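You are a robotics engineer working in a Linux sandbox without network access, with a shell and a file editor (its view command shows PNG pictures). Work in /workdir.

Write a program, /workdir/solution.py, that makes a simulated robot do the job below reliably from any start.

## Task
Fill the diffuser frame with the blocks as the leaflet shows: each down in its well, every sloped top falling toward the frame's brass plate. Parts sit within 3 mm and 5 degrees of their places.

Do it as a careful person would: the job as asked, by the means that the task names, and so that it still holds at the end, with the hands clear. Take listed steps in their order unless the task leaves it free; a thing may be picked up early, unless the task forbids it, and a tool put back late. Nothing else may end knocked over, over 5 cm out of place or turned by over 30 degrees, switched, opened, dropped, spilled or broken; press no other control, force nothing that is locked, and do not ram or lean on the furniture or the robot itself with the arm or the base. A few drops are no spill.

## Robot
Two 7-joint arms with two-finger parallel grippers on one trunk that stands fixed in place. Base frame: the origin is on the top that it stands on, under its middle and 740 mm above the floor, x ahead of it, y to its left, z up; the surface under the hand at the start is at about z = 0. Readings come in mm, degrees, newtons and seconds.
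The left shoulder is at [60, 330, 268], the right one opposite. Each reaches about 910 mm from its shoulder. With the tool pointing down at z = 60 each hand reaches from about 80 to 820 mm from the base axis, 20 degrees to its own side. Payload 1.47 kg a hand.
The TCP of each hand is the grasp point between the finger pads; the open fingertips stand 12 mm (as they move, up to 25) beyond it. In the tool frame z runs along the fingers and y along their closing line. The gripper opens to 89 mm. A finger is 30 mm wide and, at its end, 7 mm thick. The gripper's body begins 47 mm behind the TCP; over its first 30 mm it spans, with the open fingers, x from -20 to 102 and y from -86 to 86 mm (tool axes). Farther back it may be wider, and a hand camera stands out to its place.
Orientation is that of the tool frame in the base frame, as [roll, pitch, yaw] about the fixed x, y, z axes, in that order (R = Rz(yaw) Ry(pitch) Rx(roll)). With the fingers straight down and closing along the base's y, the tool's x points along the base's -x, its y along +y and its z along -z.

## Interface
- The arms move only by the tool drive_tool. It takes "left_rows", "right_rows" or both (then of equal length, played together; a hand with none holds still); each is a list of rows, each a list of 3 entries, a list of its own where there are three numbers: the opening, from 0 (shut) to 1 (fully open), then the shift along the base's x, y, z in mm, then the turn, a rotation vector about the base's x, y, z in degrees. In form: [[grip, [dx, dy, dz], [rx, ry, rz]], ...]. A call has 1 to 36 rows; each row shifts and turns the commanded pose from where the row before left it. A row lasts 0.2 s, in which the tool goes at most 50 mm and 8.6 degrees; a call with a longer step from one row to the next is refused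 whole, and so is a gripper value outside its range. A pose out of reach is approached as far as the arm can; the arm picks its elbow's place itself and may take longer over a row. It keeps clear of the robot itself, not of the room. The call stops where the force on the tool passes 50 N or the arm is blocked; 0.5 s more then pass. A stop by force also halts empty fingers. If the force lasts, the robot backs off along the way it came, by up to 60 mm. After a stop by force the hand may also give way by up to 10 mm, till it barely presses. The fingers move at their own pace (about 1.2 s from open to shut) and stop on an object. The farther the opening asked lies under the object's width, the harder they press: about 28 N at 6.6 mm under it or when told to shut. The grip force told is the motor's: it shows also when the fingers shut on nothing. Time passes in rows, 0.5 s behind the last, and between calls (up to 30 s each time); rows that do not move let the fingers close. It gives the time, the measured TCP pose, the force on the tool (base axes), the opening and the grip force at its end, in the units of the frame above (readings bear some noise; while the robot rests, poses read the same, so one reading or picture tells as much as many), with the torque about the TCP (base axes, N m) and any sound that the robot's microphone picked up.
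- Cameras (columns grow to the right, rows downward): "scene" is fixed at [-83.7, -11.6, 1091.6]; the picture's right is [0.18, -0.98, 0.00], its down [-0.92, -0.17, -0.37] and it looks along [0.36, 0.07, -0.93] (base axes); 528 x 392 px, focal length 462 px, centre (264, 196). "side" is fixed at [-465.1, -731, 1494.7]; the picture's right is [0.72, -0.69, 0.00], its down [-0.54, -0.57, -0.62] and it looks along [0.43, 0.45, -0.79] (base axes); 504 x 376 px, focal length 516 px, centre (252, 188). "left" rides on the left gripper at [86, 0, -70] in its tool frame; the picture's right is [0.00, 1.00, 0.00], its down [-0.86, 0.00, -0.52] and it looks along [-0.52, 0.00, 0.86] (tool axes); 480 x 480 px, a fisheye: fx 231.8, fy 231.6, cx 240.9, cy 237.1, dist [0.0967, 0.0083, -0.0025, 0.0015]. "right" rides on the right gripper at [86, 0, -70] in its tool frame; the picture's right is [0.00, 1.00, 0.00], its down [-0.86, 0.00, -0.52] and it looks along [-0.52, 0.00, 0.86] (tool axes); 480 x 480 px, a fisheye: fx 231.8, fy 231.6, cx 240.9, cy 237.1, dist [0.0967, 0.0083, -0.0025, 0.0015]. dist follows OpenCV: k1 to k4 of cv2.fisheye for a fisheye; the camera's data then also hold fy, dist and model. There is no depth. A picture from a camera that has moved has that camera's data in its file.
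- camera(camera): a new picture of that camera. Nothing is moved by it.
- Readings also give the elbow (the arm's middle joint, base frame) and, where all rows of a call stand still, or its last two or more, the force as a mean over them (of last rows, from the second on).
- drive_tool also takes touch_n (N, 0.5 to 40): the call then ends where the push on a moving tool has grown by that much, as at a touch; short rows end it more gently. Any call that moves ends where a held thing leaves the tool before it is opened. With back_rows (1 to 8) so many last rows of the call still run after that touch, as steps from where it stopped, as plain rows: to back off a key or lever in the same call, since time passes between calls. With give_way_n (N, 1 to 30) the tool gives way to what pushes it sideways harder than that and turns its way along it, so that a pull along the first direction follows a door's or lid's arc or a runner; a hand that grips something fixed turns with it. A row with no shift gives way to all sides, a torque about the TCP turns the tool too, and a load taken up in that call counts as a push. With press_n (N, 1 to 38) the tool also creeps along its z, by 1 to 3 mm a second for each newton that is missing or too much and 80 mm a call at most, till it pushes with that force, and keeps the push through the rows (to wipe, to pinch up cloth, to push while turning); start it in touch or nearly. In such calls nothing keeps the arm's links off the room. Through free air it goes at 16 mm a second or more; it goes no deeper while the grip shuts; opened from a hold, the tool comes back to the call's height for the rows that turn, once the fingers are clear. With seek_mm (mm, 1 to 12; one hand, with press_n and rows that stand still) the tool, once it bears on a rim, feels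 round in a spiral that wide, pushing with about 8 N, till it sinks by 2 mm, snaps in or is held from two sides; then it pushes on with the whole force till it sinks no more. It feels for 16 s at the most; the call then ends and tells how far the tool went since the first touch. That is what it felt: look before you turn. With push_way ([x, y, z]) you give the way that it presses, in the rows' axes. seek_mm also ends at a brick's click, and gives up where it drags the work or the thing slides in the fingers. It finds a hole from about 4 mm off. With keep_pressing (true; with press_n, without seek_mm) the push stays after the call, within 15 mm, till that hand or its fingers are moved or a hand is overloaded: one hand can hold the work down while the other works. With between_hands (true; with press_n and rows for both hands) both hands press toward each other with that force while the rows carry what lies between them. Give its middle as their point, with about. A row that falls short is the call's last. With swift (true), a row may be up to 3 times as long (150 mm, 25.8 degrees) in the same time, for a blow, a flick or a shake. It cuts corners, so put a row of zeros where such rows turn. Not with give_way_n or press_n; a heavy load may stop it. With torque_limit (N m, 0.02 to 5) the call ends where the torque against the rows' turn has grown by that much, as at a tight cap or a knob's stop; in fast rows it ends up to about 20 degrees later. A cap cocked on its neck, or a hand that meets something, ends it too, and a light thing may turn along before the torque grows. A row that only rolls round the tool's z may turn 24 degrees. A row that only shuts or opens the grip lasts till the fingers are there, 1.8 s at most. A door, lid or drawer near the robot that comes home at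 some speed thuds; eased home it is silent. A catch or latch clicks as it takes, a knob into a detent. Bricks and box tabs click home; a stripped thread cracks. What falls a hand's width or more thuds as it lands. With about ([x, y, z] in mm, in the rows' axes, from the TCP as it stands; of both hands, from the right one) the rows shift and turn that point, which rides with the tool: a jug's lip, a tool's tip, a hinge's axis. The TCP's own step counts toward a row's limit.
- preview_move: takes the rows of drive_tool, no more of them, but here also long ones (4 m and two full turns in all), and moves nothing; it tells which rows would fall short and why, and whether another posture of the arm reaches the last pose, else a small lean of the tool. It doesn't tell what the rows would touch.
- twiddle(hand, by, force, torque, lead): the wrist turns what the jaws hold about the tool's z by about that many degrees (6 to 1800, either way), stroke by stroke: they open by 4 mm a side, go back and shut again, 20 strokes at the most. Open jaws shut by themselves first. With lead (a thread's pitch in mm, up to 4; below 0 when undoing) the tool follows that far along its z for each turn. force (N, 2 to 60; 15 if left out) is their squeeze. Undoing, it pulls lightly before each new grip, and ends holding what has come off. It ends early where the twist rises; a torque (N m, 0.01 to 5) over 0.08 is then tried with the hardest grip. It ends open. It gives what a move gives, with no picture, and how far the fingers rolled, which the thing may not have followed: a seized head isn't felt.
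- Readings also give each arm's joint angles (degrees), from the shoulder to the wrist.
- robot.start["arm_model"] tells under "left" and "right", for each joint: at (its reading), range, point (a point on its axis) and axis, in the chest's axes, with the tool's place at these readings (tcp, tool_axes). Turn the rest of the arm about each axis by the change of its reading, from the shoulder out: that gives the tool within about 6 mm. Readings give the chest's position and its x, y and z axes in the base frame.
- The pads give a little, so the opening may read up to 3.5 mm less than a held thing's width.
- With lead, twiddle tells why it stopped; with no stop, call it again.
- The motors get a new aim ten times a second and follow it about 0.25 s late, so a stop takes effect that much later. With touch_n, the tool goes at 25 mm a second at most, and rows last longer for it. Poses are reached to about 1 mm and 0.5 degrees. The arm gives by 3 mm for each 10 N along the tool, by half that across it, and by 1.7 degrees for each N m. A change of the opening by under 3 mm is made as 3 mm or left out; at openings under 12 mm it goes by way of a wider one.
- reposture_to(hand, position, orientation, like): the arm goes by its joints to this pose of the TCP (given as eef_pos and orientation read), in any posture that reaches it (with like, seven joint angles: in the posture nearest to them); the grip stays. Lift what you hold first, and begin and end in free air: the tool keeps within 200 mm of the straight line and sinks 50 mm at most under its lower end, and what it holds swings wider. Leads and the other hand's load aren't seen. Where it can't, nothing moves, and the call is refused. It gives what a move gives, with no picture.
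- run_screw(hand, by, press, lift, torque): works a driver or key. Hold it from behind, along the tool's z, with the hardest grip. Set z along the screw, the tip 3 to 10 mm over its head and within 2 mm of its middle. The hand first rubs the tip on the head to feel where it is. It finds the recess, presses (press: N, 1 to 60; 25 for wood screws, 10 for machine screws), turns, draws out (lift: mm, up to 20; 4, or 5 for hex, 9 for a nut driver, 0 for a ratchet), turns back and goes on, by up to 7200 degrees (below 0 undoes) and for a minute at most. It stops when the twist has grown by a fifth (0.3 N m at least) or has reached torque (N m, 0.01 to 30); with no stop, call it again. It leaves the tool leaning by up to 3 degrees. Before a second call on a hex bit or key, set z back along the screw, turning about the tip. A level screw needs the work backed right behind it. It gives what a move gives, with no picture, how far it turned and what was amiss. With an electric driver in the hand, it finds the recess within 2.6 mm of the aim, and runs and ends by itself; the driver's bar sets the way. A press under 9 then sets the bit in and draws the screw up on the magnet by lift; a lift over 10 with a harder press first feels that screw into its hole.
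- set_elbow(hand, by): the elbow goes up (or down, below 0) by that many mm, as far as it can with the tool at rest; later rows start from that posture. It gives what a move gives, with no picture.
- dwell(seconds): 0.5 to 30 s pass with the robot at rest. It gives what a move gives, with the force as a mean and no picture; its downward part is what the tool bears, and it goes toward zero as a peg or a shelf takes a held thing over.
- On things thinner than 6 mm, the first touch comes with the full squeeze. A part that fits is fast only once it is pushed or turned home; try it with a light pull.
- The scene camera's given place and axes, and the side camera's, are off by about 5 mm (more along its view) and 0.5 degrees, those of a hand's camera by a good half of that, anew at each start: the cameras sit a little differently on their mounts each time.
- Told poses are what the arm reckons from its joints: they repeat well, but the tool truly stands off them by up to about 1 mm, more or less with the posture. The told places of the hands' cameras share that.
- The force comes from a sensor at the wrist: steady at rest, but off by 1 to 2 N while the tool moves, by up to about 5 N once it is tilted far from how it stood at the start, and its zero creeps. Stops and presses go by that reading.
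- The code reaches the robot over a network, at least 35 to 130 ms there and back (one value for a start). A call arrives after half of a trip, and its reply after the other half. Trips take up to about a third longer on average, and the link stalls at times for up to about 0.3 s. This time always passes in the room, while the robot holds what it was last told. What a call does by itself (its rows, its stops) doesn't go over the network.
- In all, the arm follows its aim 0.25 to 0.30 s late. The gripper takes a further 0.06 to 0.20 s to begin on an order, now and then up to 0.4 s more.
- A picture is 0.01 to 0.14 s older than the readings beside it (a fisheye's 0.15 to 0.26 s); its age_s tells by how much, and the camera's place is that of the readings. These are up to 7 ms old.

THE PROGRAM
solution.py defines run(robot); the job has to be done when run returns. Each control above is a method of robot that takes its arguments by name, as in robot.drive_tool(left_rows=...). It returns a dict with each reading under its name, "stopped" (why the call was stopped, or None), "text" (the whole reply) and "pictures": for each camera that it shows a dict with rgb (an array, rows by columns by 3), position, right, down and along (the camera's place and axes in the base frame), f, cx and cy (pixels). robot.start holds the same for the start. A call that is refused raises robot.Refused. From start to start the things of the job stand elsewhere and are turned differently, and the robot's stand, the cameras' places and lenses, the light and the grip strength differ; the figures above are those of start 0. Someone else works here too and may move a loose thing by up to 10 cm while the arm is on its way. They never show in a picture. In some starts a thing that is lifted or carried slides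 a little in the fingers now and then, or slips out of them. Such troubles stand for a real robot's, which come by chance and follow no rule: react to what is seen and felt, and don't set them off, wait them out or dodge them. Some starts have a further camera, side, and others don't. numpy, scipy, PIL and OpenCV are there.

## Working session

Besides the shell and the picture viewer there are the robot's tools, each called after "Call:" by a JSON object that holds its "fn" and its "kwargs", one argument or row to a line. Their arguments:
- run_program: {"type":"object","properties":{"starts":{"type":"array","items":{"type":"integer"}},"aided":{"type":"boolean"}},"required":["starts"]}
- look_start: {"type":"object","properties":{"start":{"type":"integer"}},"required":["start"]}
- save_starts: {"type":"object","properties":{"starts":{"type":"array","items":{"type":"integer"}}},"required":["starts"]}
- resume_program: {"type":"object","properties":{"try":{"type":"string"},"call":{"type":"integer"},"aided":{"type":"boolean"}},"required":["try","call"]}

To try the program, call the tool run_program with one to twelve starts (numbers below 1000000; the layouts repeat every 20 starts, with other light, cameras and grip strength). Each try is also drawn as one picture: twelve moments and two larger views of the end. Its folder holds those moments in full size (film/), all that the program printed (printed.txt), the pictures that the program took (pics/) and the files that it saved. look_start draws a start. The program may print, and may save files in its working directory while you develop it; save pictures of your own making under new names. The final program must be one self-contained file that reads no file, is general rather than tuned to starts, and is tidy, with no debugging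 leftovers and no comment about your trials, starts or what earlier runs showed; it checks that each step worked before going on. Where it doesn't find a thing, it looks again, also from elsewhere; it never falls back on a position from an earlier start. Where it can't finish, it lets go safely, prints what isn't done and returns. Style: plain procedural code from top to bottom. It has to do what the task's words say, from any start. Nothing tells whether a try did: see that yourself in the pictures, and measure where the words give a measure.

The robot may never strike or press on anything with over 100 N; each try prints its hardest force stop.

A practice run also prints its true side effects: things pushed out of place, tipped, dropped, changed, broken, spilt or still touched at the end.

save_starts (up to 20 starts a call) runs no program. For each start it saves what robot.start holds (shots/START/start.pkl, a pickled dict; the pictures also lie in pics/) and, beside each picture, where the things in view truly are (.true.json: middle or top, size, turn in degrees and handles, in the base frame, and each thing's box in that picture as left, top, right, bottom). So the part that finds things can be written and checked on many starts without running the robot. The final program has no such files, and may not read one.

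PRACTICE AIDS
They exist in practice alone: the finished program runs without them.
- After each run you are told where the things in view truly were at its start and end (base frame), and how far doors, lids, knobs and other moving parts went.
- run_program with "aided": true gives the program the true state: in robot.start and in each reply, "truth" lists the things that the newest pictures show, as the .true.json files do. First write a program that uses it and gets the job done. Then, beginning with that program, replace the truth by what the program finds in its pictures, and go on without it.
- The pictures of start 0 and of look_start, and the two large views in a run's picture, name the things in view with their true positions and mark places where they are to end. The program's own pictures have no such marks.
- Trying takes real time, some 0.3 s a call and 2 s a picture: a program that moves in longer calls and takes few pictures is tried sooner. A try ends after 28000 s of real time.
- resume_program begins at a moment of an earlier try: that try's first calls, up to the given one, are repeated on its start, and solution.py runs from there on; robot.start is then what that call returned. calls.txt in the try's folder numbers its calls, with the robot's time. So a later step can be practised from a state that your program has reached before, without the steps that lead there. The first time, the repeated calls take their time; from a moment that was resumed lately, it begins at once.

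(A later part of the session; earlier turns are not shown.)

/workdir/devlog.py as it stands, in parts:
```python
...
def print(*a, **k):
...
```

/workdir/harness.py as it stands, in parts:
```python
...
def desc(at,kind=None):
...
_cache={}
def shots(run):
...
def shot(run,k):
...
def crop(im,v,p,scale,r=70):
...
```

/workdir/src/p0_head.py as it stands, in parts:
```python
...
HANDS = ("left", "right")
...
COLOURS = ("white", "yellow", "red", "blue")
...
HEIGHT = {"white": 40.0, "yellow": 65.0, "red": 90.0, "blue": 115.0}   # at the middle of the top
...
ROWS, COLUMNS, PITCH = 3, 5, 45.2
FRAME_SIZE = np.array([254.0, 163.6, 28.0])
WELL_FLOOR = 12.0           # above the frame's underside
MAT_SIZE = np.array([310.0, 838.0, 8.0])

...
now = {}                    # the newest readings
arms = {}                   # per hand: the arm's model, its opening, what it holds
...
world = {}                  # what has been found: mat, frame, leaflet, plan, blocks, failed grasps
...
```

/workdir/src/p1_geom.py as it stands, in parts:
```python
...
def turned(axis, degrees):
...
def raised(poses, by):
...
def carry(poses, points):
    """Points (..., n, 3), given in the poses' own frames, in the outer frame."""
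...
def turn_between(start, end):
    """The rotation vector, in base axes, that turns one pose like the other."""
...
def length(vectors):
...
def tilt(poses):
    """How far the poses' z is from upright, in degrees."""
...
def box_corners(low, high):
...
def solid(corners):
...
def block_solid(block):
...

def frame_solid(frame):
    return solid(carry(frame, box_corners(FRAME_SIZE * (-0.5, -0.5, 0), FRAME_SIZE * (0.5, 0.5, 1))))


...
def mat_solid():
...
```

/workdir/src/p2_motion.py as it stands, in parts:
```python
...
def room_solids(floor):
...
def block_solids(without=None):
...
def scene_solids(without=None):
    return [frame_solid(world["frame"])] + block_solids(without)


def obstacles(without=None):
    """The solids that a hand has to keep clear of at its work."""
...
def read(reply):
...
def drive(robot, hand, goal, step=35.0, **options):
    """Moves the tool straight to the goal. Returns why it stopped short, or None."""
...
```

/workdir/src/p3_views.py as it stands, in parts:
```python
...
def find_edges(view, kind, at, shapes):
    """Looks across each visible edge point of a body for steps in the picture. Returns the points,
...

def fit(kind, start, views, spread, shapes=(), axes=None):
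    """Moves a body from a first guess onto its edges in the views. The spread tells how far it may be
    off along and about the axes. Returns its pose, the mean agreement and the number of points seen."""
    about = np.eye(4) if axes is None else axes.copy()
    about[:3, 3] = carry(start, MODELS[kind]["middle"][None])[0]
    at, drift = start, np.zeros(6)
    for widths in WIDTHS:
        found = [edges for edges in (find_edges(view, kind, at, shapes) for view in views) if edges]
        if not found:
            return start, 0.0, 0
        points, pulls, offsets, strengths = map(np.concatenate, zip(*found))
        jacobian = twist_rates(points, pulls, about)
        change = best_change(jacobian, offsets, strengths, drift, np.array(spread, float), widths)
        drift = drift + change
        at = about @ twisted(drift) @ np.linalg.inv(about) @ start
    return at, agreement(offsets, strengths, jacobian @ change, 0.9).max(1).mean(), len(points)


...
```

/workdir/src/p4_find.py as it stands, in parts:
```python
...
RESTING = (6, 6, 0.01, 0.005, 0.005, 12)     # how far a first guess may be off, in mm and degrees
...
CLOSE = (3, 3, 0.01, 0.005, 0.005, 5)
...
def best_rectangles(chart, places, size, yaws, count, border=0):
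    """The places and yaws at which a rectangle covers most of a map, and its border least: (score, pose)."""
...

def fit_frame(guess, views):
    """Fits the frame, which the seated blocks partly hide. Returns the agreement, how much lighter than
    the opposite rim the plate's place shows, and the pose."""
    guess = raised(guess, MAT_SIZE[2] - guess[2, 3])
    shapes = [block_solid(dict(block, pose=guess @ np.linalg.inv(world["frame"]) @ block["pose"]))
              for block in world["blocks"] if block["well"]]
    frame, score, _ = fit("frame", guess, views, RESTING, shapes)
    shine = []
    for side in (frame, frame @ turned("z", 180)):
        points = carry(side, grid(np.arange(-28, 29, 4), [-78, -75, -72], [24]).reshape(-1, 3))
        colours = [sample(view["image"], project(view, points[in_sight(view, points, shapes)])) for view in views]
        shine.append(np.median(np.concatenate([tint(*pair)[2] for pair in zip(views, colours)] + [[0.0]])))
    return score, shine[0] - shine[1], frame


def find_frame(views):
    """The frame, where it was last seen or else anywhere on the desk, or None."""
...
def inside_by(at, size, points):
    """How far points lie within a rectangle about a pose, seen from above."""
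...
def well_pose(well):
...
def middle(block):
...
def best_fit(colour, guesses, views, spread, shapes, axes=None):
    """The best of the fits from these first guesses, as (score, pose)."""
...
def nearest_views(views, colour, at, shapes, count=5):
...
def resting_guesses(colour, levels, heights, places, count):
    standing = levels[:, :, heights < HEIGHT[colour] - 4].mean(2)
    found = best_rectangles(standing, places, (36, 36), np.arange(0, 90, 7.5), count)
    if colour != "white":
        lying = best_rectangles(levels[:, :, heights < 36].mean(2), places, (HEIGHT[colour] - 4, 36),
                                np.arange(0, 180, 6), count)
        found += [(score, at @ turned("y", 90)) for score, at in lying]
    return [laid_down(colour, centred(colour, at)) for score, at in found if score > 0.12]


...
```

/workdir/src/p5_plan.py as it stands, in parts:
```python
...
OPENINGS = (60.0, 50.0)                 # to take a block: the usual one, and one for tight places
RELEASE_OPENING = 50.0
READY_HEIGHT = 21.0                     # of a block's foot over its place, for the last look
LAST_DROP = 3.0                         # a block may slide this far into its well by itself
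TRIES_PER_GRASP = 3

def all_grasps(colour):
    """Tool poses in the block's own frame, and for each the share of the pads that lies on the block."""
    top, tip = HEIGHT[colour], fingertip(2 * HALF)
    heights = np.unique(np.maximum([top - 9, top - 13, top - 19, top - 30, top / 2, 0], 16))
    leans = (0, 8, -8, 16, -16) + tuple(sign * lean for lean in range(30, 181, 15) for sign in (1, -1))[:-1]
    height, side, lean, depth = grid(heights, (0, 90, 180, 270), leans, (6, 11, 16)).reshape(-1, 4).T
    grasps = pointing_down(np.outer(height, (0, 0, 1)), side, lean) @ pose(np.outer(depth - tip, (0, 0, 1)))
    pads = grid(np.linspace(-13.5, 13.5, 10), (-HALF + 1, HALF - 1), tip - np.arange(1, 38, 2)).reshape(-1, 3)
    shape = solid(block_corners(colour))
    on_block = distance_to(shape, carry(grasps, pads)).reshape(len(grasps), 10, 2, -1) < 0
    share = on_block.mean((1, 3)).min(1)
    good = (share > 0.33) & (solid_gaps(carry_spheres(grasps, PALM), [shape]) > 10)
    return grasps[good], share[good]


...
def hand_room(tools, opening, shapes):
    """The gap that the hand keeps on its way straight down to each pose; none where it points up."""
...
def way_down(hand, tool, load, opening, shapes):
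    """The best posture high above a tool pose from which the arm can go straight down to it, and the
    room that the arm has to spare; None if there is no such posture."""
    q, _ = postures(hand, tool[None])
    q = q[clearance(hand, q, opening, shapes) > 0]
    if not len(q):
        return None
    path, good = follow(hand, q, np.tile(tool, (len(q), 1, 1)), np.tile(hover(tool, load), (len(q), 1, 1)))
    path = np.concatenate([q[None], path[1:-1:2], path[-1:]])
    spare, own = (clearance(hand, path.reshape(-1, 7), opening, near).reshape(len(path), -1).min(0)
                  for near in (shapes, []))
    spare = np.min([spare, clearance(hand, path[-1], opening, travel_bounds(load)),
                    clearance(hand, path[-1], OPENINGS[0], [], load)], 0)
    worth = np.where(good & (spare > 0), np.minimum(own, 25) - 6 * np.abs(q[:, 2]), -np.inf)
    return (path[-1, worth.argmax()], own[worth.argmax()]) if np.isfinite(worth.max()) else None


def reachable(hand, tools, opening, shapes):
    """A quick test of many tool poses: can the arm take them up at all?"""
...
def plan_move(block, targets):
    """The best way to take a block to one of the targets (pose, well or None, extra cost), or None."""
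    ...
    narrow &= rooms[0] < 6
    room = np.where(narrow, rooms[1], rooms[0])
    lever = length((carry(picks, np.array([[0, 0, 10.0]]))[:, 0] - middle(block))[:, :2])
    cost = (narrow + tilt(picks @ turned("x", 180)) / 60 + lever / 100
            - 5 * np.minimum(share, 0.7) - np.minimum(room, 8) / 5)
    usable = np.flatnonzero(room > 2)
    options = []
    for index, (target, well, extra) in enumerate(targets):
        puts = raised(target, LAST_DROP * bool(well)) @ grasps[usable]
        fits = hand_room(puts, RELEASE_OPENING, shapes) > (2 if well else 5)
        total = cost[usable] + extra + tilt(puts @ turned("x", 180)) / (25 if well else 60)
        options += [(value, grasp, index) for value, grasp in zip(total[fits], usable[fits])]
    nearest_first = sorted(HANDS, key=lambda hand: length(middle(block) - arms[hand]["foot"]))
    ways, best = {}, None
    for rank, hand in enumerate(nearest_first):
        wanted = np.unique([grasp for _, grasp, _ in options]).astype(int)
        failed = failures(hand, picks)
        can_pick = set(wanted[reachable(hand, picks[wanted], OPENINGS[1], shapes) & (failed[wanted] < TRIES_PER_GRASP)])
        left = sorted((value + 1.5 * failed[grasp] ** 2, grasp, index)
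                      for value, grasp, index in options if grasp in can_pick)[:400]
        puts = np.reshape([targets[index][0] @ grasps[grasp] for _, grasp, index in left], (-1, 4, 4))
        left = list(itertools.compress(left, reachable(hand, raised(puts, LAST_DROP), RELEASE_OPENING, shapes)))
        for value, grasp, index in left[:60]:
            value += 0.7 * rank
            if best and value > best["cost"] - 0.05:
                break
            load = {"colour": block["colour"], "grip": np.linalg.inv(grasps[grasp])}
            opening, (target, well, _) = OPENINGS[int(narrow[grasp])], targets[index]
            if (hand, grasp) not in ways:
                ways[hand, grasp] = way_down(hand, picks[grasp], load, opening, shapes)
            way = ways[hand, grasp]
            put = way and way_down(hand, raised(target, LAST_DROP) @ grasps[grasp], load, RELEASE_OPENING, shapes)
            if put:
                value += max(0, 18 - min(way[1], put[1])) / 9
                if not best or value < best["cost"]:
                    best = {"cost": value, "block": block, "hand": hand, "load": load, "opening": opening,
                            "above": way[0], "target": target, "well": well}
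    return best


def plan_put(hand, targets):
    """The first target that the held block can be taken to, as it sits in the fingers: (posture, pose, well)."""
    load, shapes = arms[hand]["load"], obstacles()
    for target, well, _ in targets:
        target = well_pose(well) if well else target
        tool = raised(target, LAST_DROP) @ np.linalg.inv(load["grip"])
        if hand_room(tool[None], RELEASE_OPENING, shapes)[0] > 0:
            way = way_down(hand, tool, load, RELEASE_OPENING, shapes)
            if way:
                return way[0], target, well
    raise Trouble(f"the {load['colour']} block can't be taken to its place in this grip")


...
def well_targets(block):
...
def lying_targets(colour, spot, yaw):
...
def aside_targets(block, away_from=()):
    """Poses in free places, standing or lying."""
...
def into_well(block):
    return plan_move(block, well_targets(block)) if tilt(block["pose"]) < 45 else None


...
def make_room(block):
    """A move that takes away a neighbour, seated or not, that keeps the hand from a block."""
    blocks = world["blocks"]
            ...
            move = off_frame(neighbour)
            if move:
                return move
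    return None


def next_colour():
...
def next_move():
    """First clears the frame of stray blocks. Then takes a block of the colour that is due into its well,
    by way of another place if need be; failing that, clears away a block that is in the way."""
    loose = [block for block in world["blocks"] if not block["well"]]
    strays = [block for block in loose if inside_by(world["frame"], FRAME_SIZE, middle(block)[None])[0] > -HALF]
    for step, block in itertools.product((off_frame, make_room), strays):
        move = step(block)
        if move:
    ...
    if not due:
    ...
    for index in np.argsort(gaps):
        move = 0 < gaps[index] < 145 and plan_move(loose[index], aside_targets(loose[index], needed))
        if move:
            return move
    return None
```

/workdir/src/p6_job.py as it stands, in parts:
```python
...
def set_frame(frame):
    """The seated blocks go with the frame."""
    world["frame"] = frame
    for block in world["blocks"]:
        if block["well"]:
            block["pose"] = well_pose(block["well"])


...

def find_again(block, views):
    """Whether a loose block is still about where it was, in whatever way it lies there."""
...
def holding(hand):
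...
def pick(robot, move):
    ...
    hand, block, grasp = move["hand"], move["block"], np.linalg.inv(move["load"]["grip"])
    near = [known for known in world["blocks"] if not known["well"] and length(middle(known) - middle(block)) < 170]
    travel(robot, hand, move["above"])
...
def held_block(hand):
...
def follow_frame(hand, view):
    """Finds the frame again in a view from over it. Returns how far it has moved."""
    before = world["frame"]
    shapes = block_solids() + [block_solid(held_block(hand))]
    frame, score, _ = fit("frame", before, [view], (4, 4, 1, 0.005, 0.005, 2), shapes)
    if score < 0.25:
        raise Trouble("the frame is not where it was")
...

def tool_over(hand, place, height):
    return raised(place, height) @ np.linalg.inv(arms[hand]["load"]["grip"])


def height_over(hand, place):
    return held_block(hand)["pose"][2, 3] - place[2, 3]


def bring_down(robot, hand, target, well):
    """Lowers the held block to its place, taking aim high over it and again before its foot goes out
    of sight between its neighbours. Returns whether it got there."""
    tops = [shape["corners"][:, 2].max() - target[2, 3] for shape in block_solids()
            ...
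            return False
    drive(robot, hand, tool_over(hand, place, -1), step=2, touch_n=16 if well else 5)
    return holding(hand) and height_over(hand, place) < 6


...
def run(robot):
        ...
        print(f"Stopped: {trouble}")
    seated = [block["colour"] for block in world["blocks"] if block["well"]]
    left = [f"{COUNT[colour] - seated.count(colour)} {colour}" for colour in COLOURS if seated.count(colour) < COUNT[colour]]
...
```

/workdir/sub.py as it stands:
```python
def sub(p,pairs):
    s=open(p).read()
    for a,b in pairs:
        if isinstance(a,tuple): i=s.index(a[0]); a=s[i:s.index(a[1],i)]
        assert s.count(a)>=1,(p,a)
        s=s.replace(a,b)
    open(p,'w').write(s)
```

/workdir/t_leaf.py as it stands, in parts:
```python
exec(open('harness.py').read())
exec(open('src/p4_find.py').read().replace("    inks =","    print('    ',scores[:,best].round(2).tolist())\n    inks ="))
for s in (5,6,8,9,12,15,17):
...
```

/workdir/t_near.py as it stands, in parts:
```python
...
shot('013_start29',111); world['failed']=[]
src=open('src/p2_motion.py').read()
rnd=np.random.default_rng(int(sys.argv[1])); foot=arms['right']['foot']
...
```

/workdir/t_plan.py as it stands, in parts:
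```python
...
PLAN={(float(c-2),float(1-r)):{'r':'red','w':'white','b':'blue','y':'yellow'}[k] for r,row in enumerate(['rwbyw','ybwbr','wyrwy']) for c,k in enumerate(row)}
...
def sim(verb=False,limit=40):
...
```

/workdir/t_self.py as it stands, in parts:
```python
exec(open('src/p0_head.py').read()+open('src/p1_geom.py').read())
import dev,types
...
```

View /tmp/a.png

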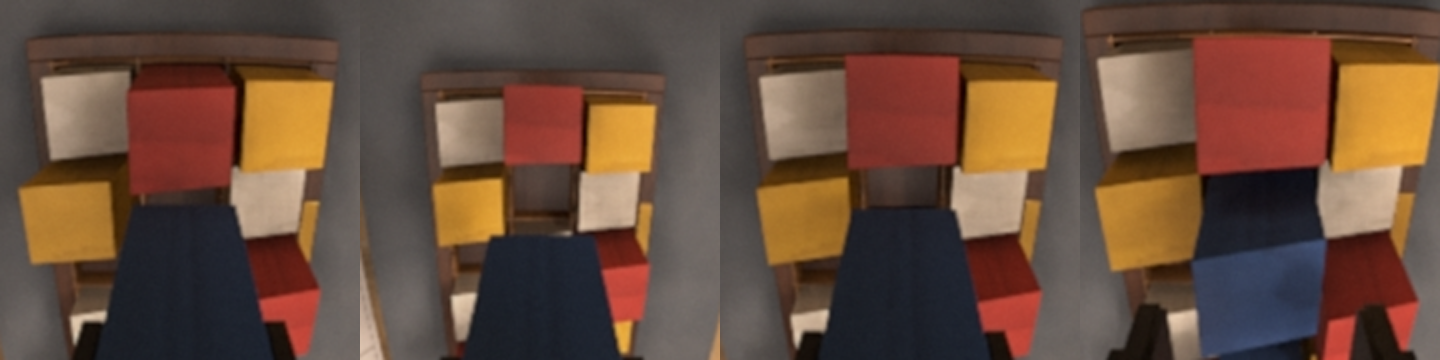

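```bash
cd /workdir && awk -F'[][|]' '($2+0>=2430 && $2+0<=2524)' runs/017_start51/log.txt | grep "frame moved" | cut -c1-200; cat > t_stat.py <<'EOF'
import re,glob,sys,numpy as np
R=[]
for f in sorted(glob.glob('runs/01[1-9]_start*/log.txt')+glob.glob('runs/0[2-9]?_start*/log.txt')):
    n=0; colour=None; grip=None; k=0
    for l in open(f):
        m=re.search(r'MOVE (\w+)',l)
        if m: colour=m[1]; k=0
        m=re.search(r'grip #(\d+) .*err \[(.*)\]',l)
        if m: grip=eval(m[2]); shot=m[1]
        m=re.search(r'frame moved ([\d.]+) score ([\d.]+) n (\d+).*true \[(.*)\] yaw.*err \[(.*)\]',l)
        if m and grip and eval(m[4])[2]==22:
            e=eval(m[5]); R.append((f[5:-8],shot,colour,k%2,float(m[2]),int(m[3]),e[0],e[1],e[0]-grip[0],e[1]-grip[1])); k+=1
for c in ('white','yellow','red','blue'):
    for k in (0,1):
        a=np.array([r[4:] for r in R if r[2]==c and r[3]==k])
        print(c,k,len(a),'score',np.percentile(a[:,0],[1,10,50]).round(2),'n',np.percentile(a[:,1],[1,50]).round(),'frame err',np.percentile(np.abs(a[:,2:4]).max(1),[50,90,99,100]).round(1),'rel',np.percentile(np.abs(a[:,4:6]).max(1),[50,90,99,100]).round(1))
for r in sorted(R,key=lambda r:-max(abs(r[8]),abs(r[9])))[:14]: print(r[:6],np.round(r[6:],1))
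EOF
python t_stat.py
```

```text
[2433|1983]    frame moved 1.0 score 0.38 n 124 (378.8 -48.7 8.3) yaw -90.2 tilt 0.0  | true [379.0, -48.0, 22.0] yaw -90.0 tilt 0 err [-0.2, -0.7, 0.3]
[2440|1989]    frame moved 4.1 score 0.40 n 72 (378.8 -52.8 8.4) yaw -90.0 tilt 0.0  | true [379.0, -48.0, 22.0] yaw -90.0 tilt 0 err [-0.2, -4.8, 0.4]
[2453|1997]    frame moved 3.5 score 0.37 n 116 (378.4 -49.3 8.3) yaw -90.2 tilt 0.0  | true [379.0, -48.0, 22.0] yaw -90.0 tilt 0 err [-0.6, -1.3, 0.3]
[2460|2002]    frame moved 1.2 score 0.50 n 71 (378.6 -48.2 8.3) yaw -90.1 tilt 0.0  | true [379.0, -48.0, 22.0] yaw -90.0 tilt 0 err [-0.4, -0.2, 0.3]
[2504|2028]    frame moved 0.7 score 0.53 n 192 (379.0 -47.8 8.8) yaw -90.0 tilt 0.0  | true [379.0, -48.0, 22.0] yaw -90.0 tilt 0 err [-0.1, 0.2, 0.8]
[2512|2035]    frame moved 0.7 score 0.69 n 163 (379.1 -48.3 9.2) yaw -89.9 tilt 0.0  | true [379.0, -48.0, 22.0] yaw -90.0 tilt 0 err [0.1, -0.3, 1.2]
white 0 210 score [0.54 0.62 0.7 ] n [212. 346.] frame err [0.8 1.5 2.  2.3] rel [0.8 1.4 1.9 2.3]
white 1 204 score [0.39 0.48 0.66] n [166. 248.] frame err [0.9 1.5 2.7 2.9] rel [0.7 1.8 2.5 3.1]
yellow 0 165 score [0.46 0.5  0.61] n [136. 201.] frame err [0.8 1.5 2.1 2.4] rel [0.8 1.4 2.  2.1]
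yellow 1 162 score [0.53 0.62 0.7 ] n [ 84. 132.] frame err [0.8 1.5 2.1 2.5] rel [0.8 1.3 1.7 2. ]
red 0 123 score [0.41 0.48 0.58] n [105. 174.] frame err [0.8 1.4 1.9 1.9] rel [0.9 1.5 2.2 2.7]
red 1 119 score [0.5  0.56 0.65] n [ 59. 129.] frame err [0.7 1.5 1.8 2.2] rel [0.7 1.3 1.6 2. ]
blue 0 123 score [0.3  0.35 0.44] n [ 56. 122.] frame err [0.9 1.8 5.6 6. ] rel [0.9 1.8 5.5 6.4]
blue 1 119 score [0.36 0.4  0.61] n [42. 73.] frame err [0.8 1.6 4.8 5.6] rel [0.9 1.8 5.1 5.8]
('017_start43', '175', 'blue', 0, 0.35, 92) [-1.4 -5.6  0.  -6.4]
('017_start43', '176', 'blue', 1, 0.37, 77) [-1.6 -5.6  0.  -5.8]
('016_start50', '104', 'blue', 0, 0.4, 126) [ 1.3 -6.   2.  -5.5]
('017_start40', '139', 'blue', 0, 0.35, 129) [ 1.5 -5.4  0.8 -5.4]
('016_start49', '95', 'blue', 1, 0.48, 73) [ 0.5 -4.4  0.8 -5.1]
('011_start7', '114', 'blue', 0, 0.42, 91) [-0.1 -4.  -0.1 -5.1]
('017_start51', '399', 'blue', 1, 0.4, 72) [-0.2 -4.8  0.9 -5.1]
('017_start43', '173', 'blue', 0, 0.41, 89) [-1.1 -5.1  0.1 -5. ]
('011_start2', '101', 'blue', 0, 0.42, 98) [ 0.1 -4.   0.6 -4.8]
('011_start6', '151', 'blue', 0, 0.42, 73) [ 0.9 -4.8 -0.4 -4.7]
('011_start7', '115', 'blue', 1, 0.42, 109) [-0.1 -3.9  0.4 -4.7]
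('017_start43', '174', 'blue', 1, 0.53, 53) [-1.8 -4.3  0.2 -4.7]
('016_start49', '94', 'blue', 0, 0.44, 122) [ 0.5 -4.4  0.3 -4.5]
('017_start40', '140', 'blue', 1, 0.39, 70) [ 1.8 -4.7  1.5 -4.5]
```

```bash
cd /workdir && python - <<'EOF'
from sub import sub
sub('src/p3_views.py',[('''def fit(kind, start, views, spread, shapes=(), axes=None):
    """Moves a body from a first guess onto its edges in the views. The spread tells how far it may be
    off along and about the axes. Returns its pose, the mean agreement and the number of points seen."""
''','''def fit(kind, start, views, spread, shapes=(), axes=None, riders=()):
    """Moves a body, with the blocks that ride on it, from a first guess onto its edges in the views.
    The spread tells how far it may be off along and about the axes. Returns its pose, the mean
    agreement and the number of points seen."""
'''),
('''        found = [edges for edges in (find_edges(view, kind, at, shapes) for view in views) if edges]
''','''        moved = [dict(rider, pose=at @ np.linalg.inv(start) @ rider["pose"]) for rider in riders]
        solids = [block_solid(rider) for rider in moved] + list(shapes)
        parts = [(rider["colour"], rider["pose"], solids[:k] + solids[k + 1:]) for k, rider in enumerate(moved)]
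        found = [find_edges(view, *part) for view in views for part in parts + [(kind, at, solids)]]
        found = [edges for edges in found if edges]
''')])
sub('src/p4_find.py',[('''    guess = raised(guess, MAT_SIZE[2] - guess[2, 3])
    shapes = [block_solid(dict(block, pose=guess @ np.linalg.inv(world["frame"]) @ block["pose"]))
              for block in world["blocks"] if block["well"]]
    frame, score, _ = fit("frame", guess, views, RESTING, shapes)
''','''    guess = raised(guess, MAT_SIZE[2] - guess[2, 3])
    riders = [dict(block, pose=guess @ np.linalg.inv(world["frame"]) @ block["pose"]) for block in seated_blocks()]
    frame, score, _ = fit("frame", guess, views, RESTING, riders=riders)
    shapes = [block_solid(rider) for rider in riders]
'''),
('''def fit_frame(guess, views):
    """Fits the frame, which the seated blocks partly hide. Returns''','''def seated_blocks():
    return [block for block in world["blocks"] if block["well"]]


def loose_blocks():
    return [block for block in world["blocks"] if not block["well"]]


def fit_frame(guess, views):
    """Fits the frame together with the seated blocks. Returns'''),
('''    found = best_rectangles(standing, places, (36, 36), np.arange(0, 90, 7.5), count)
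''','''    sunk = levels[:, :, (heights > 40) & (heights < HEIGHT[colour] + 16)].mean(2)
    standing = np.where(inside_by(world["frame"], FRAME_SIZE, places) > 0, sunk, standing)
    found = best_rectangles(standing, places, (36, 36), np.arange(0, 90, 7.5), count)
''')])
sub('src/p6_job.py',[('''    shapes = block_solids() + [block_solid(held_block(hand))]
    frame, score, _ = fit("frame", before, [view], (4, 4, 1, 0.005, 0.005, 2), shapes)
''','''    shapes = [block_solid(block) for block in loose_blocks() + [held_block(hand)]]
    frame, score, _ = fit("frame", before, [view], (4, 4, 1, 0.005, 0.005, 2), shapes, riders=seated_blocks())
'''),
('''    for block in world["blocks"]:
        if block["well"]:
            block["pose"] = well_pose(block["well"])
''','''    for block in seated_blocks():
        block["pose"] = well_pose(block["well"])
'''),
('''[known for known in world["blocks"] if not known["well"] and length(''','''[known for known in loose_blocks() if length('''),
('''[block["colour"] for block in world["blocks"] if block["well"]]''','''[block["colour"] for block in seated_blocks()]''')])
sub('src/p5_plan.py',[('''loose = [block for block in world["blocks"] if not block["well"]]''','loose = loose_blocks()')])
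EOF
cat > t_ff.py <<'EOF'
exec(open('harness.py').read())
import re
R=[]
for run in sys.argv[1:]:
    L=open(glob.glob(f'runs/{run}/log.txt')[0]).read().split('\n')
    for a,b in zip(L,L[1:]):
        m=re.search(r'grip #(\d+) .*err \[(.*)\]',a); n=re.search(r'frame moved .*true \[(.*)\] yaw.*err \[(.*)\]',b)
        if not(m and n) or eval(n[1])[2]!=22: continue
        k=int(m[1]); v=shot(run,k); h=v['camera']; ns=len(seated_blocks())
        if ns<10 and k%3: continue
        measure=eval(m[2]); tr=np.array(eval(n[1]))
        _f=fit; out=[]
        def fit(*a,**kw): r=_f(*a,**kw); out.append(r); return r
        try: follow_frame(h,v)
        except Trouble: print('trouble',run,k)
        fit=_f; at,sc,cnt=out[-1]
        e=at[:2,3]-tr[:2]; R.append((run,k,ns,sc,cnt,*eval(n[2])[:2],*e,*(e-measure[:2]),at[2,3]))
    _cache.pop(run,None)
pickle.dump(R,open('/tmp/ff%s.pkl'%sys.argv[1],'wb'))
for lo,hi in ((0,4),(5,8),(9,11),(12,14)):
    a=np.array([r[3:] for r in R if lo<=r[2]<=hi])
    print(lo,hi,len(a),'score',np.percentile(a[:,0],[0,10,50]).round(2).tolist(),'old',np.percentile(np.abs(a[:,2:4]).max(1),[50,90,100]),'new',np.percentile(np.abs(a[:,4:6]).max(1),[50,90,100]),'rel',np.percentile(np.abs(a[:,6:8]).max(1),[50,90,100]),'z',np.percentile(a[:,8],[0,50,100]))
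EOF
export OMP_NUM_THREADS=1 OPENBLAS_NUM_THREADS=1
(timeout 500 python t_ff.py 017_start43 016_start50 017_start40 016_start49 016_start52 > /tmp/a.txt 2>&1 &) ; timeout 500 python t_ff.py 011_start7 017_start51 011_start2 011_start6 016_start59 > /tmp/b.txt 2>&1; sleep 10; cat /tmp/a.txt /tmp/b.txt
```

```text
0 4 15 score [0.52, 0.54, 0.67] old [0.7 1.6 1.9] new [0.7 1.4 1.9] rel [1.2 1.5 1.9] z [7.5 8.2 8.7]
5 8 14 score [0.48, 0.49, 0.56] old [0.8 1.5 1.6] new [1.  1.5 1.6] rel [0.8 1.6 1.8] z [7.7 8.4 9. ]
9 11 24 score [0.48, 0.5, 0.56] old [0.9 1.7 1.9] new [0.7 1.6 1.9] rel [0.9 1.7 2.8] z [7.3 8.  8.7]
12 14 37 score [0.47, 0.5, 0.58] old [1.  5.2 6. ] new [0.7 1.6 1.8] rel [0.7 1.6 2.4] z [6.7 8.1 9. ]
0 4 17 score [0.54, 0.54, 0.64] old [1.  1.6 2.3] new [0.9 1.6 2.2] rel [0.7 1.4 1.6] z [7.3 8.  8.7]
5 8 13 score [0.48, 0.49, 0.54] old [0.8 1.  2.3] new [0.7 1.  1.8] rel [0.7 1.  1.1] z [7.2 8.3 8.9]
9 11 23 score [0.5, 0.52, 0.56] old [0.7 1.3 2.2] new [0.8 1.4 2.2] rel [0.7 1.  1.1] z [6.7 7.9 8.6]
12 14 38 score [0.45, 0.48, 0.56] old [1.1 4.  4.8] new [0.7 1.3 1.5] rel [0.6 1.3 2. ] z [6.8 8.2 9.3]
```

```bash
cd /workdir && cat >> harness.py <<'EOF'
def tours(run):
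    import re
    return [list(range(int(m[2])-int(m[1])+1,int(m[2])+1)) for m in re.finditer(r'tour (\d+) views up to #(\d+)',open(glob.glob(f'runs/{run}/log.txt')[0]).read())]
EOF
cat > t_tilt.py <<'EOF'
exec(open('harness.py').read())
R=[]
for run in sys.argv[1:]:
    T=tours(run)
    for t in T[-1:]+T[-2:-1]*(len(T)>2):
        V=[shot(run,k) for k in t]
        fr=find_frame(V); sc=fit_frame(world['frame'],V)[0]; set_frame(fr)
        for b in seated_blocks():
            c=b['colour']; shapes=scene_solids(b); views=nearest_views(V,c,b['pose'],shapes)
            a0,s0,n0=fit(c,b['pose'],views,CLOSE,shapes)
            s1,a1=best_fit(c,[b['pose']],views,(3,3,2,5,5,4),shapes); s0*=n0/(n0+8)
            R.append((run,t[-1],c,tuple(map(int,b['well'])),n0,round(s0,2),round(s1,2),round(length(middle(dict(b,pose=a1))-middle(b)),1),round(tilt(a1),1),round(np.degrees(length(turn_between(a1,b['pose']))),1),round(sc,2)))
    _cache.pop(run,None)
print(len(R),'frame score',min(r[-1] for r in R),'least n',min(r[4] for r in R),'score',np.percentile([r[5] for r in R],[0,5,50]).round(2).tolist())
for key in (7,9):
    for r in sorted(R,key=lambda r:-r[key])[:5]: print(*r)
    print()
EOF
export OMP_NUM_THREADS=1 OPENBLAS_NUM_THREADS=1
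(timeout 500 python t_tilt.py 017_start43 016_start50 017_start40 016_start49 016_start52 016_start54 017_start47 > /tmp/a.txt 2>&1 &) ; timeout 500 python t_tilt.py 017_start51 017_start44 017_start48 016_start59 016_start45 016_start46 016_start56 > /tmp/b.txt 2>&1; sleep 15; cat /tmp/a.txt /tmp/b.txt
```

```text
162 frame score 0.49 least n 61 score [0.3, 0.46, 0.62]
017_start43 140 yellow (1, 1) 260 0.32 0.67 5.6 8.4 8.4 0.53
016_start54 131 white (-1, 1) 218 0.43 0.62 3.8 7.3 7.3 0.56
016_start50 124 white (0, 0) 74 0.3 0.38 3.1 1.3 1.3 0.49
016_start52 160 white (0, 0) 93 0.48 0.64 2.4 1.6 1.7 0.58
016_start50 124 white (1, -1) 164 0.51 0.59 2.2 5.7 5.7 0.49

017_start43 140 yellow (1, 1) 260 0.32 0.67 5.6 8.4 8.4 0.53
016_start54 131 white (-1, 1) 218 0.43 0.62 3.8 7.3 7.3 0.56
016_start50 124 white (1, -1) 164 0.51 0.59 2.2 5.7 5.7 0.49
016_start50 124 white (2, 1) 187 0.59 0.64 0.4 5.0 5.0 0.49
017_start47 261 white (-1, 1) 153 0.66 0.73 2.2 3.8 3.8 0.58

161 frame score 0.48 least n 72 score [0.32, 0.44, 0.61]
017_start51 419 red (2, 0) 314 0.32 0.77 5.5 7.5 7.5 0.53
017_start51 395 yellow (1, 1) 210 0.34 0.67 4.9 8.8 8.9 0.53
016_start46 100 white (-1, 1) 212 0.39 0.66 4.7 10.1 10.1 0.54
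016_start45 142 white (-2, -1) 114 0.6 0.75 3.0 2.0 2.0 0.54
016_start45 142 white (0, 0) 97 0.42 0.48 2.8 1.4 1.4 0.54

016_start46 100 white (-1, 1) 212 0.39 0.66 4.7 10.1 10.1 0.54
017_start51 395 yellow (1, 1) 210 0.34 0.67 4.9 8.8 8.9 0.53
017_start51 419 red (2, 0) 314 0.32 0.77 5.5 7.5 7.5 0.53
016_start46 100 white (1, -1) 160 0.67 0.75 2.0 4.6 4.6 0.54
017_start48 121 white (0, 0) 196 0.44 0.54 2.0 4.1 4.1 0.48
```

```bash
cd /workdir && cat > t_dbg.py <<'EOF'
exec(open('harness.py').read())
# every change of a seated block's true tilt, in all runs
for d in sorted(glob.glob('runs/01[0-7]_start*/shots.pkl')):
    S=pickle.load(open(d,'rb')); state={}; out=[]
    for k,sh in enumerate(S):
        for b in sh['world']['blocks']:
            if not b['well'] or not sh['truth']: continue
            c=carry(b['pose'],np.array([[0,0,HEIGHT[b['colour']]/2+2.9]]))[0]
            t=min(sh['truth'],key=lambda t:length(c-t['centre']))
            if length(c-t['centre'])>12 or 'block' not in t['name']: continue
            w=tuple(map(int,b['well'])); tl=t['tilt']>1.5
            if tl!=state.get(w,False): out.append('#%d t%.0f %s%s tilt %s'%(k,sh['now']['t'],b['colour'],w,t['tilt']))
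            state[w]=tl
    if out: print(d[5:-10],'; '.join(out))
EOF
python t_dbg.py
```

```text
010_start0 #135 t1019 white(-1, 1) tilt 9; #143 t1087 white(-1, 1) tilt 0
010_start9 #127 t984 yellow(-1, -1) tilt 8; #132 t1034 yellow(-1, -1) tilt 0
011_start1 #86 t763 white(-1, 1) tilt 9; #91 t807 white(-1, 1) tilt 0
011_start2 #93 t725 white(-1, 1) tilt 9; #101 t792 white(-1, 1) tilt 0
011_start4 #118 t905 white(-1, 1) tilt 9; #126 t976 white(-1, 1) tilt 0
011_start5 #96 t814 white(-1, 1) tilt 9; #111 t944 white(-1, 1) tilt 0
011_start7 #104 t786 white(-1, 1) tilt 9; #112 t857 white(-1, 1) tilt 0
012_start10 #71 t574 white(-2, -1) tilt 9; #86 t720 white(-2, -1) tilt 0; #96 t814 white(-1, 1) tilt 9; #106 t904 white(-1, 1) tilt 0
012_start11 #124 t1011 yellow(-1, -1) tilt 8; #134 t1100 yellow(-1, -1) tilt 0
012_start13 #56 t440 white(1, -1) tilt 8; #61 t486 white(1, -1) tilt 0; #82 t648 white(-1, 1) tilt 9; #90 t718 white(-1, 1) tilt 0
012_start15 #87 t674 white(-1, 1) tilt 9; #98 t786 white(-1, 1) tilt 0
012_start16 #72 t583 white(-2, -1) tilt 9; #82 t677 white(-2, -1) tilt 0; #87 t720 white(-1, 1) tilt 9; #92 t761 white(-1, 1) tilt 0
012_start18 #76 t605 white(-1, 1) tilt 8; #81 t643 white(-1, 1) tilt 0
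013_start13 #70 t572 white(2, 1) tilt 9; #80 t680 white(2, 1) tilt 0
013_start17 #92 t788 white(-1, 1) tilt 9; #102 t888 white(-1, 1) tilt 0
013_start19 #107 t1009 white(-1, 1) tilt 9; #131 t1190 white(-1, 1) tilt 0
013_start29 #85 t751 white(1, -1) tilt 9; #95 t861 white(1, -1) tilt 0
013_start32 #71 t631 white(-1, 1) tilt 8; #84 t768 white(-1, 1) tilt 0
013_start36 #85 t740 white(-2, -1) tilt 9; #95 t853 white(-2, -1) tilt 0; #100 t903 white(-1, 1) tilt 9; #108 t983 white(-1, 1) tilt 0
016_start45 #110 t977 white(-1, 1) tilt 9; #120 t1073 white(-1, 1) tilt 0
016_start46 #76 t664 white(-1, 1) tilt 9; #103 t884 white(-1, 1) tilt 0
016_start49 #86 t805 white(-1, 1) tilt 9; #96 t909 white(-1, 1) tilt 0
016_start50 #96 t895 white(-1, 1) tilt 9; #107 t997 white(-1, 1) tilt 0
016_start52 #113 t893 white(-1, 1) tilt 9; #128 t1056 white(-1, 1) tilt 0
016_start54 #117 t1064 white(-1, 1) tilt 9; #141 t1262 white(-1, 1) tilt 0
016_start56 #71 t649 white(-2, -1) tilt 9; #84 t787 white(-2, -1) tilt 0; #86 t806 white(-1, 1) tilt 9; #94 t883 white(-1, 1) tilt 0
016_start59 #100 t855 white(-1, 1) tilt 9; #110 t960 white(-1, 1) tilt 0
017_start43 #120 t1033 white(-1, 1) tilt 9; #128 t1117 white(-1, 1) tilt 0; #128 t1117 yellow(1, 1) tilt 9; #150 t1288 yellow(1, 1) tilt 0
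017_start44 #70 t547 white(1, -1) tilt 8; #78 t622 white(1, -1) tilt 0; #100 t787 white(-1, 1) tilt 9; #130 t1023 white(-1, 1) tilt 0
017_start51 #114 t1004 yellow(1, 1) tilt 9; #114 t1004 yellow(-1, -1) tilt 4; #114 t1004 red(0, -1) tilt 9; #153 t1219 yellow(-1, -1) tilt 0; #153 t1219 red(0, -1) tilt 0; #400 t2453 yellow(1, 1) tilt 0; #400 t2453 red(2, 0) tilt 8
```

```bash
cd /workdir && awk -F'[][|]' '($2+0>=765 && $2+0<=810)' runs/016_start49/log.txt | cut -c1-200; cat > t_dbg.py <<'EOF'
exec(open('harness.py').read())
ims=[]
for k in (84,85,86,89,90):
    v=shot('016_start49',k); h=v['camera']; w=well_pose((-1,1))[:3,3]
    ims.append(cv2.resize(crop(v['rgb'],v,w+(0,0,40),1,80),None,fx=2,fy=2,interpolation=cv2.INTER_CUBIC)); print(k,h,now[h+'_eef_pos'],now[h+'_orientation'],[ (t['centre'],t['yaw'],t['tilt']) for t in v['truth'] if length(t['centre']-w-(0,0,23))<15])
cv2.imwrite('/tmp/a.png',np.hstack(ims)[...,::-1])
EOF
python t_dbg.py
```

```text
[ 765| 645]    confirm #82 True red None (318.6 466.5 55.9) yaw -93.3 tilt 0.0 score 0.81 n 93 rolled [0.66]  | true [319.0, 467.0, 56.0] yaw -94.0 tilt 0 err [-0.4, -0.5, -0.1]
[ 772| 648]    confirm #83 True red None (318.8 466.3 55.9) yaw -93.3 tilt 0.0 score 0.80 n 186 rolled [0.63]  | true [319.0, 467.0, 56.0] yaw -94.0 tilt 0 err [-0.2, -0.7, -0.1]
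[ 785| 657]    grip #84 moved 1.5 [0.66, 0.57] (373.6 191.0 237.6) yaw -89.8 tilt 0.5  | true [374.0, 192.0, 237.0] yaw -90.0 tilt 1 err [-0.4, -1.0, 0.6]
[ 785| 657]    frame moved 0.8 score 0.47 n 212 (328.8 101.6 8.2) yaw -90.0 tilt 0.0  | true [329.0, 102.0, 22.0] yaw -90.0 tilt 0 err [-0.2, -0.4, 0.2]
[ 793| 665]    grip #85 moved 0.8 [0.61, 0.54] (373.7 192.6 138.7) yaw -90.3 tilt 0.5  | true [374.0, 194.0, 139.0] yaw -90.0 tilt 0 err [-0.3, -1.4, -0.3]
[ 793| 666]    frame moved 0.4 score 0.64 n 185 (328.6 101.3 8.0) yaw -89.9 tilt 0.0  | true [329.0, 102.0, 22.0] yaw -90.0 tilt 0 err [-0.4, -0.7, -0.0]
[ 801| 669]    drive off [0.7, -0.5, 1.4] F [-1.5, 0.7, 4.0] w 40.0 None
[ 805| 672]    confirm #86 True red None (374.8 191.5 67.9) yaw -90.2 tilt 0.0 score 0.73 n 78 rolled [0.5]  | true [374.0, 192.0, 68.0] yaw -90.0 tilt 0 err [0.8, -0.5, -0.1]
[ 805| 680] MOVE blue left (413.8 381.9 68.4) yaw -6.3 tilt 0.0 lean 0>0 along depth 46 open 60 cost -4.5 -> (-1, 0)
84 left [373.9, 192.1, 257.4] [-180.0, -0.1, 0.1] [([374.0, 147.0, 43.0], -90.0, 0)]
85 left [373.7, 193.9, 158.4] [179.6, -0.2, -0.4] [([374.0, 147.0, 43.0], -90.0, 0)]
86 left [373.4, 193.1, 178.4] [179.4, 0.2, -0.3] [([374.0, 145.0, 46.0], -90.0, 9)]
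89 left [328.3, 146.3, 281.9] [-179.9, -0.2, -90.0] [([374.0, 145.0, 46.0], -90.0, 8)]
90 left [329.9, 146.7, 183.2] [179.5, -0.3, -90.0] [([374.0, 145.0, 46.0], -90.0, 8)]
```

View /tmp/a.png

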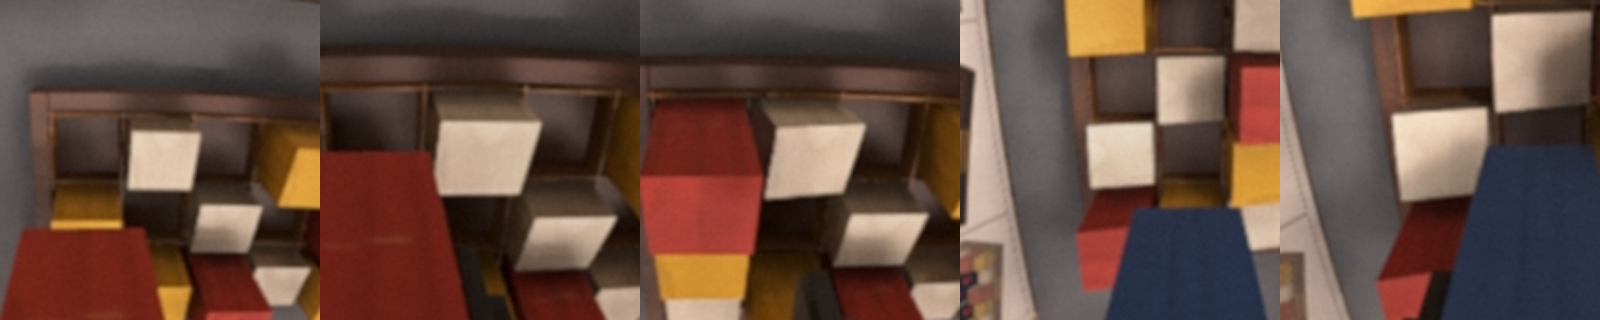

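```bash
cd /workdir && python - <<'EOF'
from sub import sub
sub('src/p5_plan.py',[
('''LAST_DROP = 3.0                         # a block may slide this far into its well by itself
''','''RELEASE_HEIGHTS = np.array([-1.0, 1, 3, 5])     # a block may slide the last bit into its well by itself
'''),
('''        puts = raised(target, LAST_DROP * bool(well)) @ grasps[usable]
        fits = hand_room(puts, RELEASE_OPENING, shapes) > (2 if well else 5)
        total = cost[usable] + extra + tilt(puts @ turned("x", 180)) / (25 if well else 60)
''','''        puts = target @ grasps[usable]
        room = hand_room(puts, RELEASE_OPENING, shapes)
        fits = room > (2 if well else 5)
        total = (cost[usable] + extra + tilt(puts @ turned("x", 180)) / (25 if well else 60)
                 + np.maximum(8 - room, 0) / 4)
'''),
("reachable(hand, raised(puts, LAST_DROP), RELEASE_OPENING, shapes)","reachable(hand, puts, RELEASE_OPENING, shapes)"),
("way_down(hand, raised(target, LAST_DROP) @ grasps[grasp], load,","way_down(hand, target @ grasps[grasp], load,"),
('''        tool = raised(target, LAST_DROP) @ np.linalg.inv(load["grip"])
        if hand_room(tool[None], RELEASE_OPENING, shapes)[0] > 0:
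            way = way_down(hand, tool, load, RELEASE_OPENING, shapes)
            if way:
                return way[0], target, well
''','''        height = release_height(hand, target)
        way = height and way_down(hand, tool_over(hand, target, max(height, 3)), load, RELEASE_OPENING, shapes)
        if way:
            return way[0], target, well
'''),
('''def plan_put(hand, targets):''','''def tool_over(hand, place, height):
    return raised(place, height) @ np.linalg.inv(arms[hand]["load"]["grip"])


def release_height(hand, place):
    """How low over its place the held block can go, so that the opening fingers drag no neighbour; or None."""
    room = hand_room(tool_over(hand, place, RELEASE_HEIGHTS), RELEASE_OPENING, obstacles())
    return next(iter(RELEASE_HEIGHTS[room > 3]), None)


def plan_put(hand, targets):'''),
('''    worth = np.where(good & (spare > 0), np.minimum(own, 25) - 6 * np.abs(q[:, 2]), -np.inf)
''','''    swivel = np.abs(path[..., 2]).max(0)
    worth = np.where(good & (spare > 0) & (swivel < 1.4), np.minimum(own, 25) - 6 * swivel, -np.inf)
'''),
('''    for step, block in itertools.product((off_frame, make_room), strays):
''','''    for step, block in itertools.product((into_well, off_frame, make_room), strays):
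'''),
('''    return plan_move(block, well_targets(block)) if tilt(block["pose"]) < 45 else None
''','''    ready = block["colour"] == next_colour() and tilt(block["pose"]) < 45
    return plan_move(block, well_targets(block)) if ready else None
'''),
('''        if move:
            return move
    return None
''' if False else '''aside_targets(loose[index], needed))
        if move:
            return move
    return None
''','''aside_targets(loose[index], needed))
        if move:
            return move
    return next(filter(None, map(make_room, due)), None)
''')])
sub('src/p6_job.py',[
('''def tool_over(hand, place, height):
    return raised(place, height) @ np.linalg.inv(arms[hand]["load"]["grip"])


''',''),
('''    drive(robot, hand, tool_over(hand, place, -1), step=2, touch_n=16 if well else 5)
    return holding(hand) and height_over(hand, place) < 6
''','''    height = release_height(hand, place)
    if height is None:
        return False
    drive(robot, hand, tool_over(hand, place, height), step=2, touch_n=16 if well else 5)
    return holding(hand) and height_over(hand, place) < RELEASE_HEIGHTS[-1] + 2
'''),
('''def find_again(block, views):''','''def check_upright(block, views):
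    """A seated block that has been tipped, and is stuck like that in its well, counts as loose again."""
    colour, shapes = block["colour"], scene_solids(block)
    views = nearest_views(views, colour, block["pose"], shapes)
    score, at = best_fit(colour, [block["pose"]], views, (3, 3, 2, 5, 5, 4), shapes)
    if tilt(at) > 5 and score > best_fit(colour, [block["pose"]], views, CLOSE, shapes)[0] + 0.13:
        block.update(pose=at, well=None)


def find_again(block, views):'''),
('''        for block in world["blocks"]:
            if not (confirm if block["well"] else find_again)(block, views):
''','''        for block in seated_blocks():
            check_upright(block, views)
        for block in world["blocks"]:
            if not (confirm if block["well"] else find_again)(block, views):
''')])
EOF
cat > t_dbg.py <<'EOF'
exec(open('harness.py').read())
exec(open('t_plan.py').read().split("if __name__")[0].split('\n',1)[1])
S=shots('017_start42'); shot('017_start42',len(S)-1); world['failed']=[]
b=[b for b in loose_blocks() if b['colour']=='red'][0]
print(desc(world['leaflet']),desc(world['frame']))
grasps,share=all_grasps('red'); picks=b['pose']@grasps
for name,shapes in (('all',obstacles(b)),('no leaflet',[s for i,s in enumerate(obstacles(b)) if i!=4]),('no blocks',room_solids(0)+[mat_solid(),frame_solid(world['frame'])]),('no frame',room_solids(0)+[mat_solid()]+block_solids(b))):
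    for o in OPENINGS:
        r=hand_room(picks,o,shapes); print(name,o,r.max().round(1),(r>2).sum(),[reachable(h,picks[r>2],o,shapes).sum() for h in HANDS])
sim(True,8)
EOF
timeout 550 python t_dbg.py
```

```text
  524.5    52.0   -0.0 yaw   -89.9 tilt   0.0   378.5    52.3    8.0 yaw   -89.8 tilt   0.0
all 60.0 -1.0 0 [np.int64(0), np.int64(0)]
all 50.0 -1.0 0 [np.int64(0), np.int64(0)]
no leaflet 60.0 -1.0 0 [np.int64(0), np.int64(0)]
no leaflet 50.0 -1.0 0 [np.int64(0), np.int64(0)]
no blocks 60.0 -1.0 0 [np.int64(0), np.int64(0)]
no blocks 50.0 -0.7 0 [np.int64(0), np.int64(0)]
no frame 60.0 5.1 4 [np.int64(4), np.int64(4)]
no frame 50.0 3.9 6 [np.int64(6), np.int64(6)]
  STUCK red ['  488.4    39.0   28.0 yaw     9.5 tilt  90.0']
```

```bash
cd /workdir && grep -n "frame_solid\|FRAME_SIZE" src/*.py | cut -c1-140; python - <<'EOF'
from sub import sub
sub('src/p0_head.py',[('''FRAME_SIZE = np.array([254.0, 163.6, 28.0])
''','''FRAME_SIZE = np.array([254.0, 163.6, 28.0])
RIM_WIDTH, RIM_HEIGHT = 12.0, 24.0      # the dividers between the wells stand higher than the rim
''')])
sub('src/p1_geom.py',[('''def frame_solid(frame):
    return solid(carry(frame, box_corners(FRAME_SIZE * (-0.5, -0.5, 0), FRAME_SIZE * (0.5, 0.5, 1))))
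''','''def frame_solids():
    outer = FRAME_SIZE[:2] / 2
    return [solid(carry(world["frame"], box_corners((*-half, 0), (*half, height))))
            for half, height in ((outer, RIM_HEIGHT), (outer - RIM_WIDTH, FRAME_SIZE[2]))]
''')])
sub('src/p2_motion.py',[('[frame_solid(world["frame"])] + block_solids(without)','frame_solids() + block_solids(without)')])
sub('src/p5_plan.py',[('leans, (6, 11, 16))','leans, (-6, 0, 6, 11, 16))')])
EOF
cat > t_gap.py <<'EOF'
exec(open('harness.py').read())
exec(open('t_plan.py').read().split("if __name__")[0].split('\n',1)[1])
S=shots('017_start42'); rnd=np.random.default_rng(int(sys.argv[1]))
for n in range(int(sys.argv[2])):
    shot('017_start42',len(S)-1); world['failed']=[]
    order=[w for c in COLOURS for w in rnd.permutation([k for k,v in PLAN.items() if v==c]).tolist()]
    ns=rnd.integers(5,15); world['blocks']=[{'colour':PLAN[tuple(w)],'well':tuple(w),'pose':well_pose(w)} for w in order[:ns]]
    c=PLAN[tuple(order[ns])]; x=rnd.uniform(481,503); y=52+rnd.uniform(-110,110)
    at=lying_targets(c,np.array([x,y,8.]),rnd.choice([90,-90]))[rnd.integers(4)][0]
    b={'colour':c,'pose':at,'well':None}; world['blocks'].append(b); t=time.time(); log=[]
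    for k in range(12):
        m=next_move()
        if not m: log.append('STUCK'); break
        log.append('%s%s>%s(%.1f)'%('*'*(m['block'] is b),m['block']['colour'][0],'well' if m['well'] else 't%.0f'%tilt(m['target']),m['cost']))
        m['block'].update(pose=m['target'],well=m['well'])
        if m['block'] is b: break
    print(ns,c,round(x),round(y),*log,'%.0fs'%(time.time()-t),flush=True)
EOF
export OMP_NUM_THREADS=1 OPENBLAS_NUM_THREADS=1
(timeout 550 python t_gap.py 1 12 > /tmp/a.txt 2>&1 &) ; timeout 550 python t_gap.py 2 12 > /tmp/b.txt 2>&1; sleep 15; cat /tmp/a.txt /tmp/b.txt
```

```text
src/p0_head.py:25:FRAME_SIZE = np.array([254.0, 163.6, 28.0])
src/p1_geom.py:82:def frame_solid(frame):
src/p1_geom.py:83:    return solid(carry(frame, box_corners(FRAME_SIZE * (-0.5, -0.5, 0), FRAME_SIZE * (0.5, 0.5, 1))))
src/p2_motion.py:13:    return [frame_solid(world["frame"])] + block_solids(without)
src/p4_find.py:143:            for _, guess in best_rectangles(chart, places, FRAME_SIZE[:2], np.arange(0, 180, 3), 2, 20)]
src/p4_find.py:155:    if inside_by(world["frame"], FRAME_SIZE, point[None])[0] > 0:
src/p4_find.py:156:        return world["frame"][2, 3] + (WELL_FLOOR if upright else FRAME_SIZE[2])
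src/p4_find.py:222:    standing = np.where(inside_by(world["frame"], FRAME_SIZE, places) > 0, sunk, standing)
src/p5_plan.py:268:    strays = [block for block in loose if inside_by(world["frame"], FRAME_SIZE, middle(block)[None])[0] > -HALF]
13 blue 490 63 *b>t90(-1.9) 6s
6 yellow 490 -13 *y>t90(-2.5) 6s
7 yellow 487 -23 w>t0(-3.0) w>well(-2.3) w>t0(-3.0) w>well(-2.3) w>t0(-3.0) w>well(-2.3) w>t0(-3.0) w>well(-2.3) w>t0(-3.0) w>well(-2.3) w>t0(-3.0) w>well(-2.3) 50s
12 blue 482 58 STUCK 14s
10 red 492 108 *r>t90(-2.3) 5s
7 yellow 500 135 *y>t0(0.1) 6s
14 blue 486 83 STUCK 18s
10 red 482 90 STUCK 14s
13 blue 499 -44 *b>t0(-0.6) 4s
10 red 481 0 STUCK 13s
8 yellow 499 17 *y>t0(-0.2) 2s
14 blue 496 -30 *b>t0(0.4) 2s
14 blue 482 2 STUCK 12s
7 yellow 502 92 *y>t0(1.2) 3s
14 blue 491 95 *b>t90(-2.3) 4s
10 red 490 56 *r>t90(-2.5) 6s
11 red 493 -10 *r>t90(-2.2) 5s
14 blue 494 110 *b>t90(-2.2) 4s
13 blue 483 41 y>t0(-3.6) y>well(-2.7) y>t0(-3.6) y>well(-2.7) y>t0(-3.6) y>well(-2.7) y>t0(-3.6) y>well(-2.7) y>t0(-3.6) y>well(-2.7) y>t0(-3.6) y>well(-2.7) 51s
13 blue 492 154 *b>t0(-1.3) 3s
7 yellow 481 7 STUCK 17s
8 yellow 489 57 *y>t90(-2.5) 5s
14 blue 482 -12 STUCK 14s
7 yellow 482 157 *y>t0(-0.2) 4s
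```

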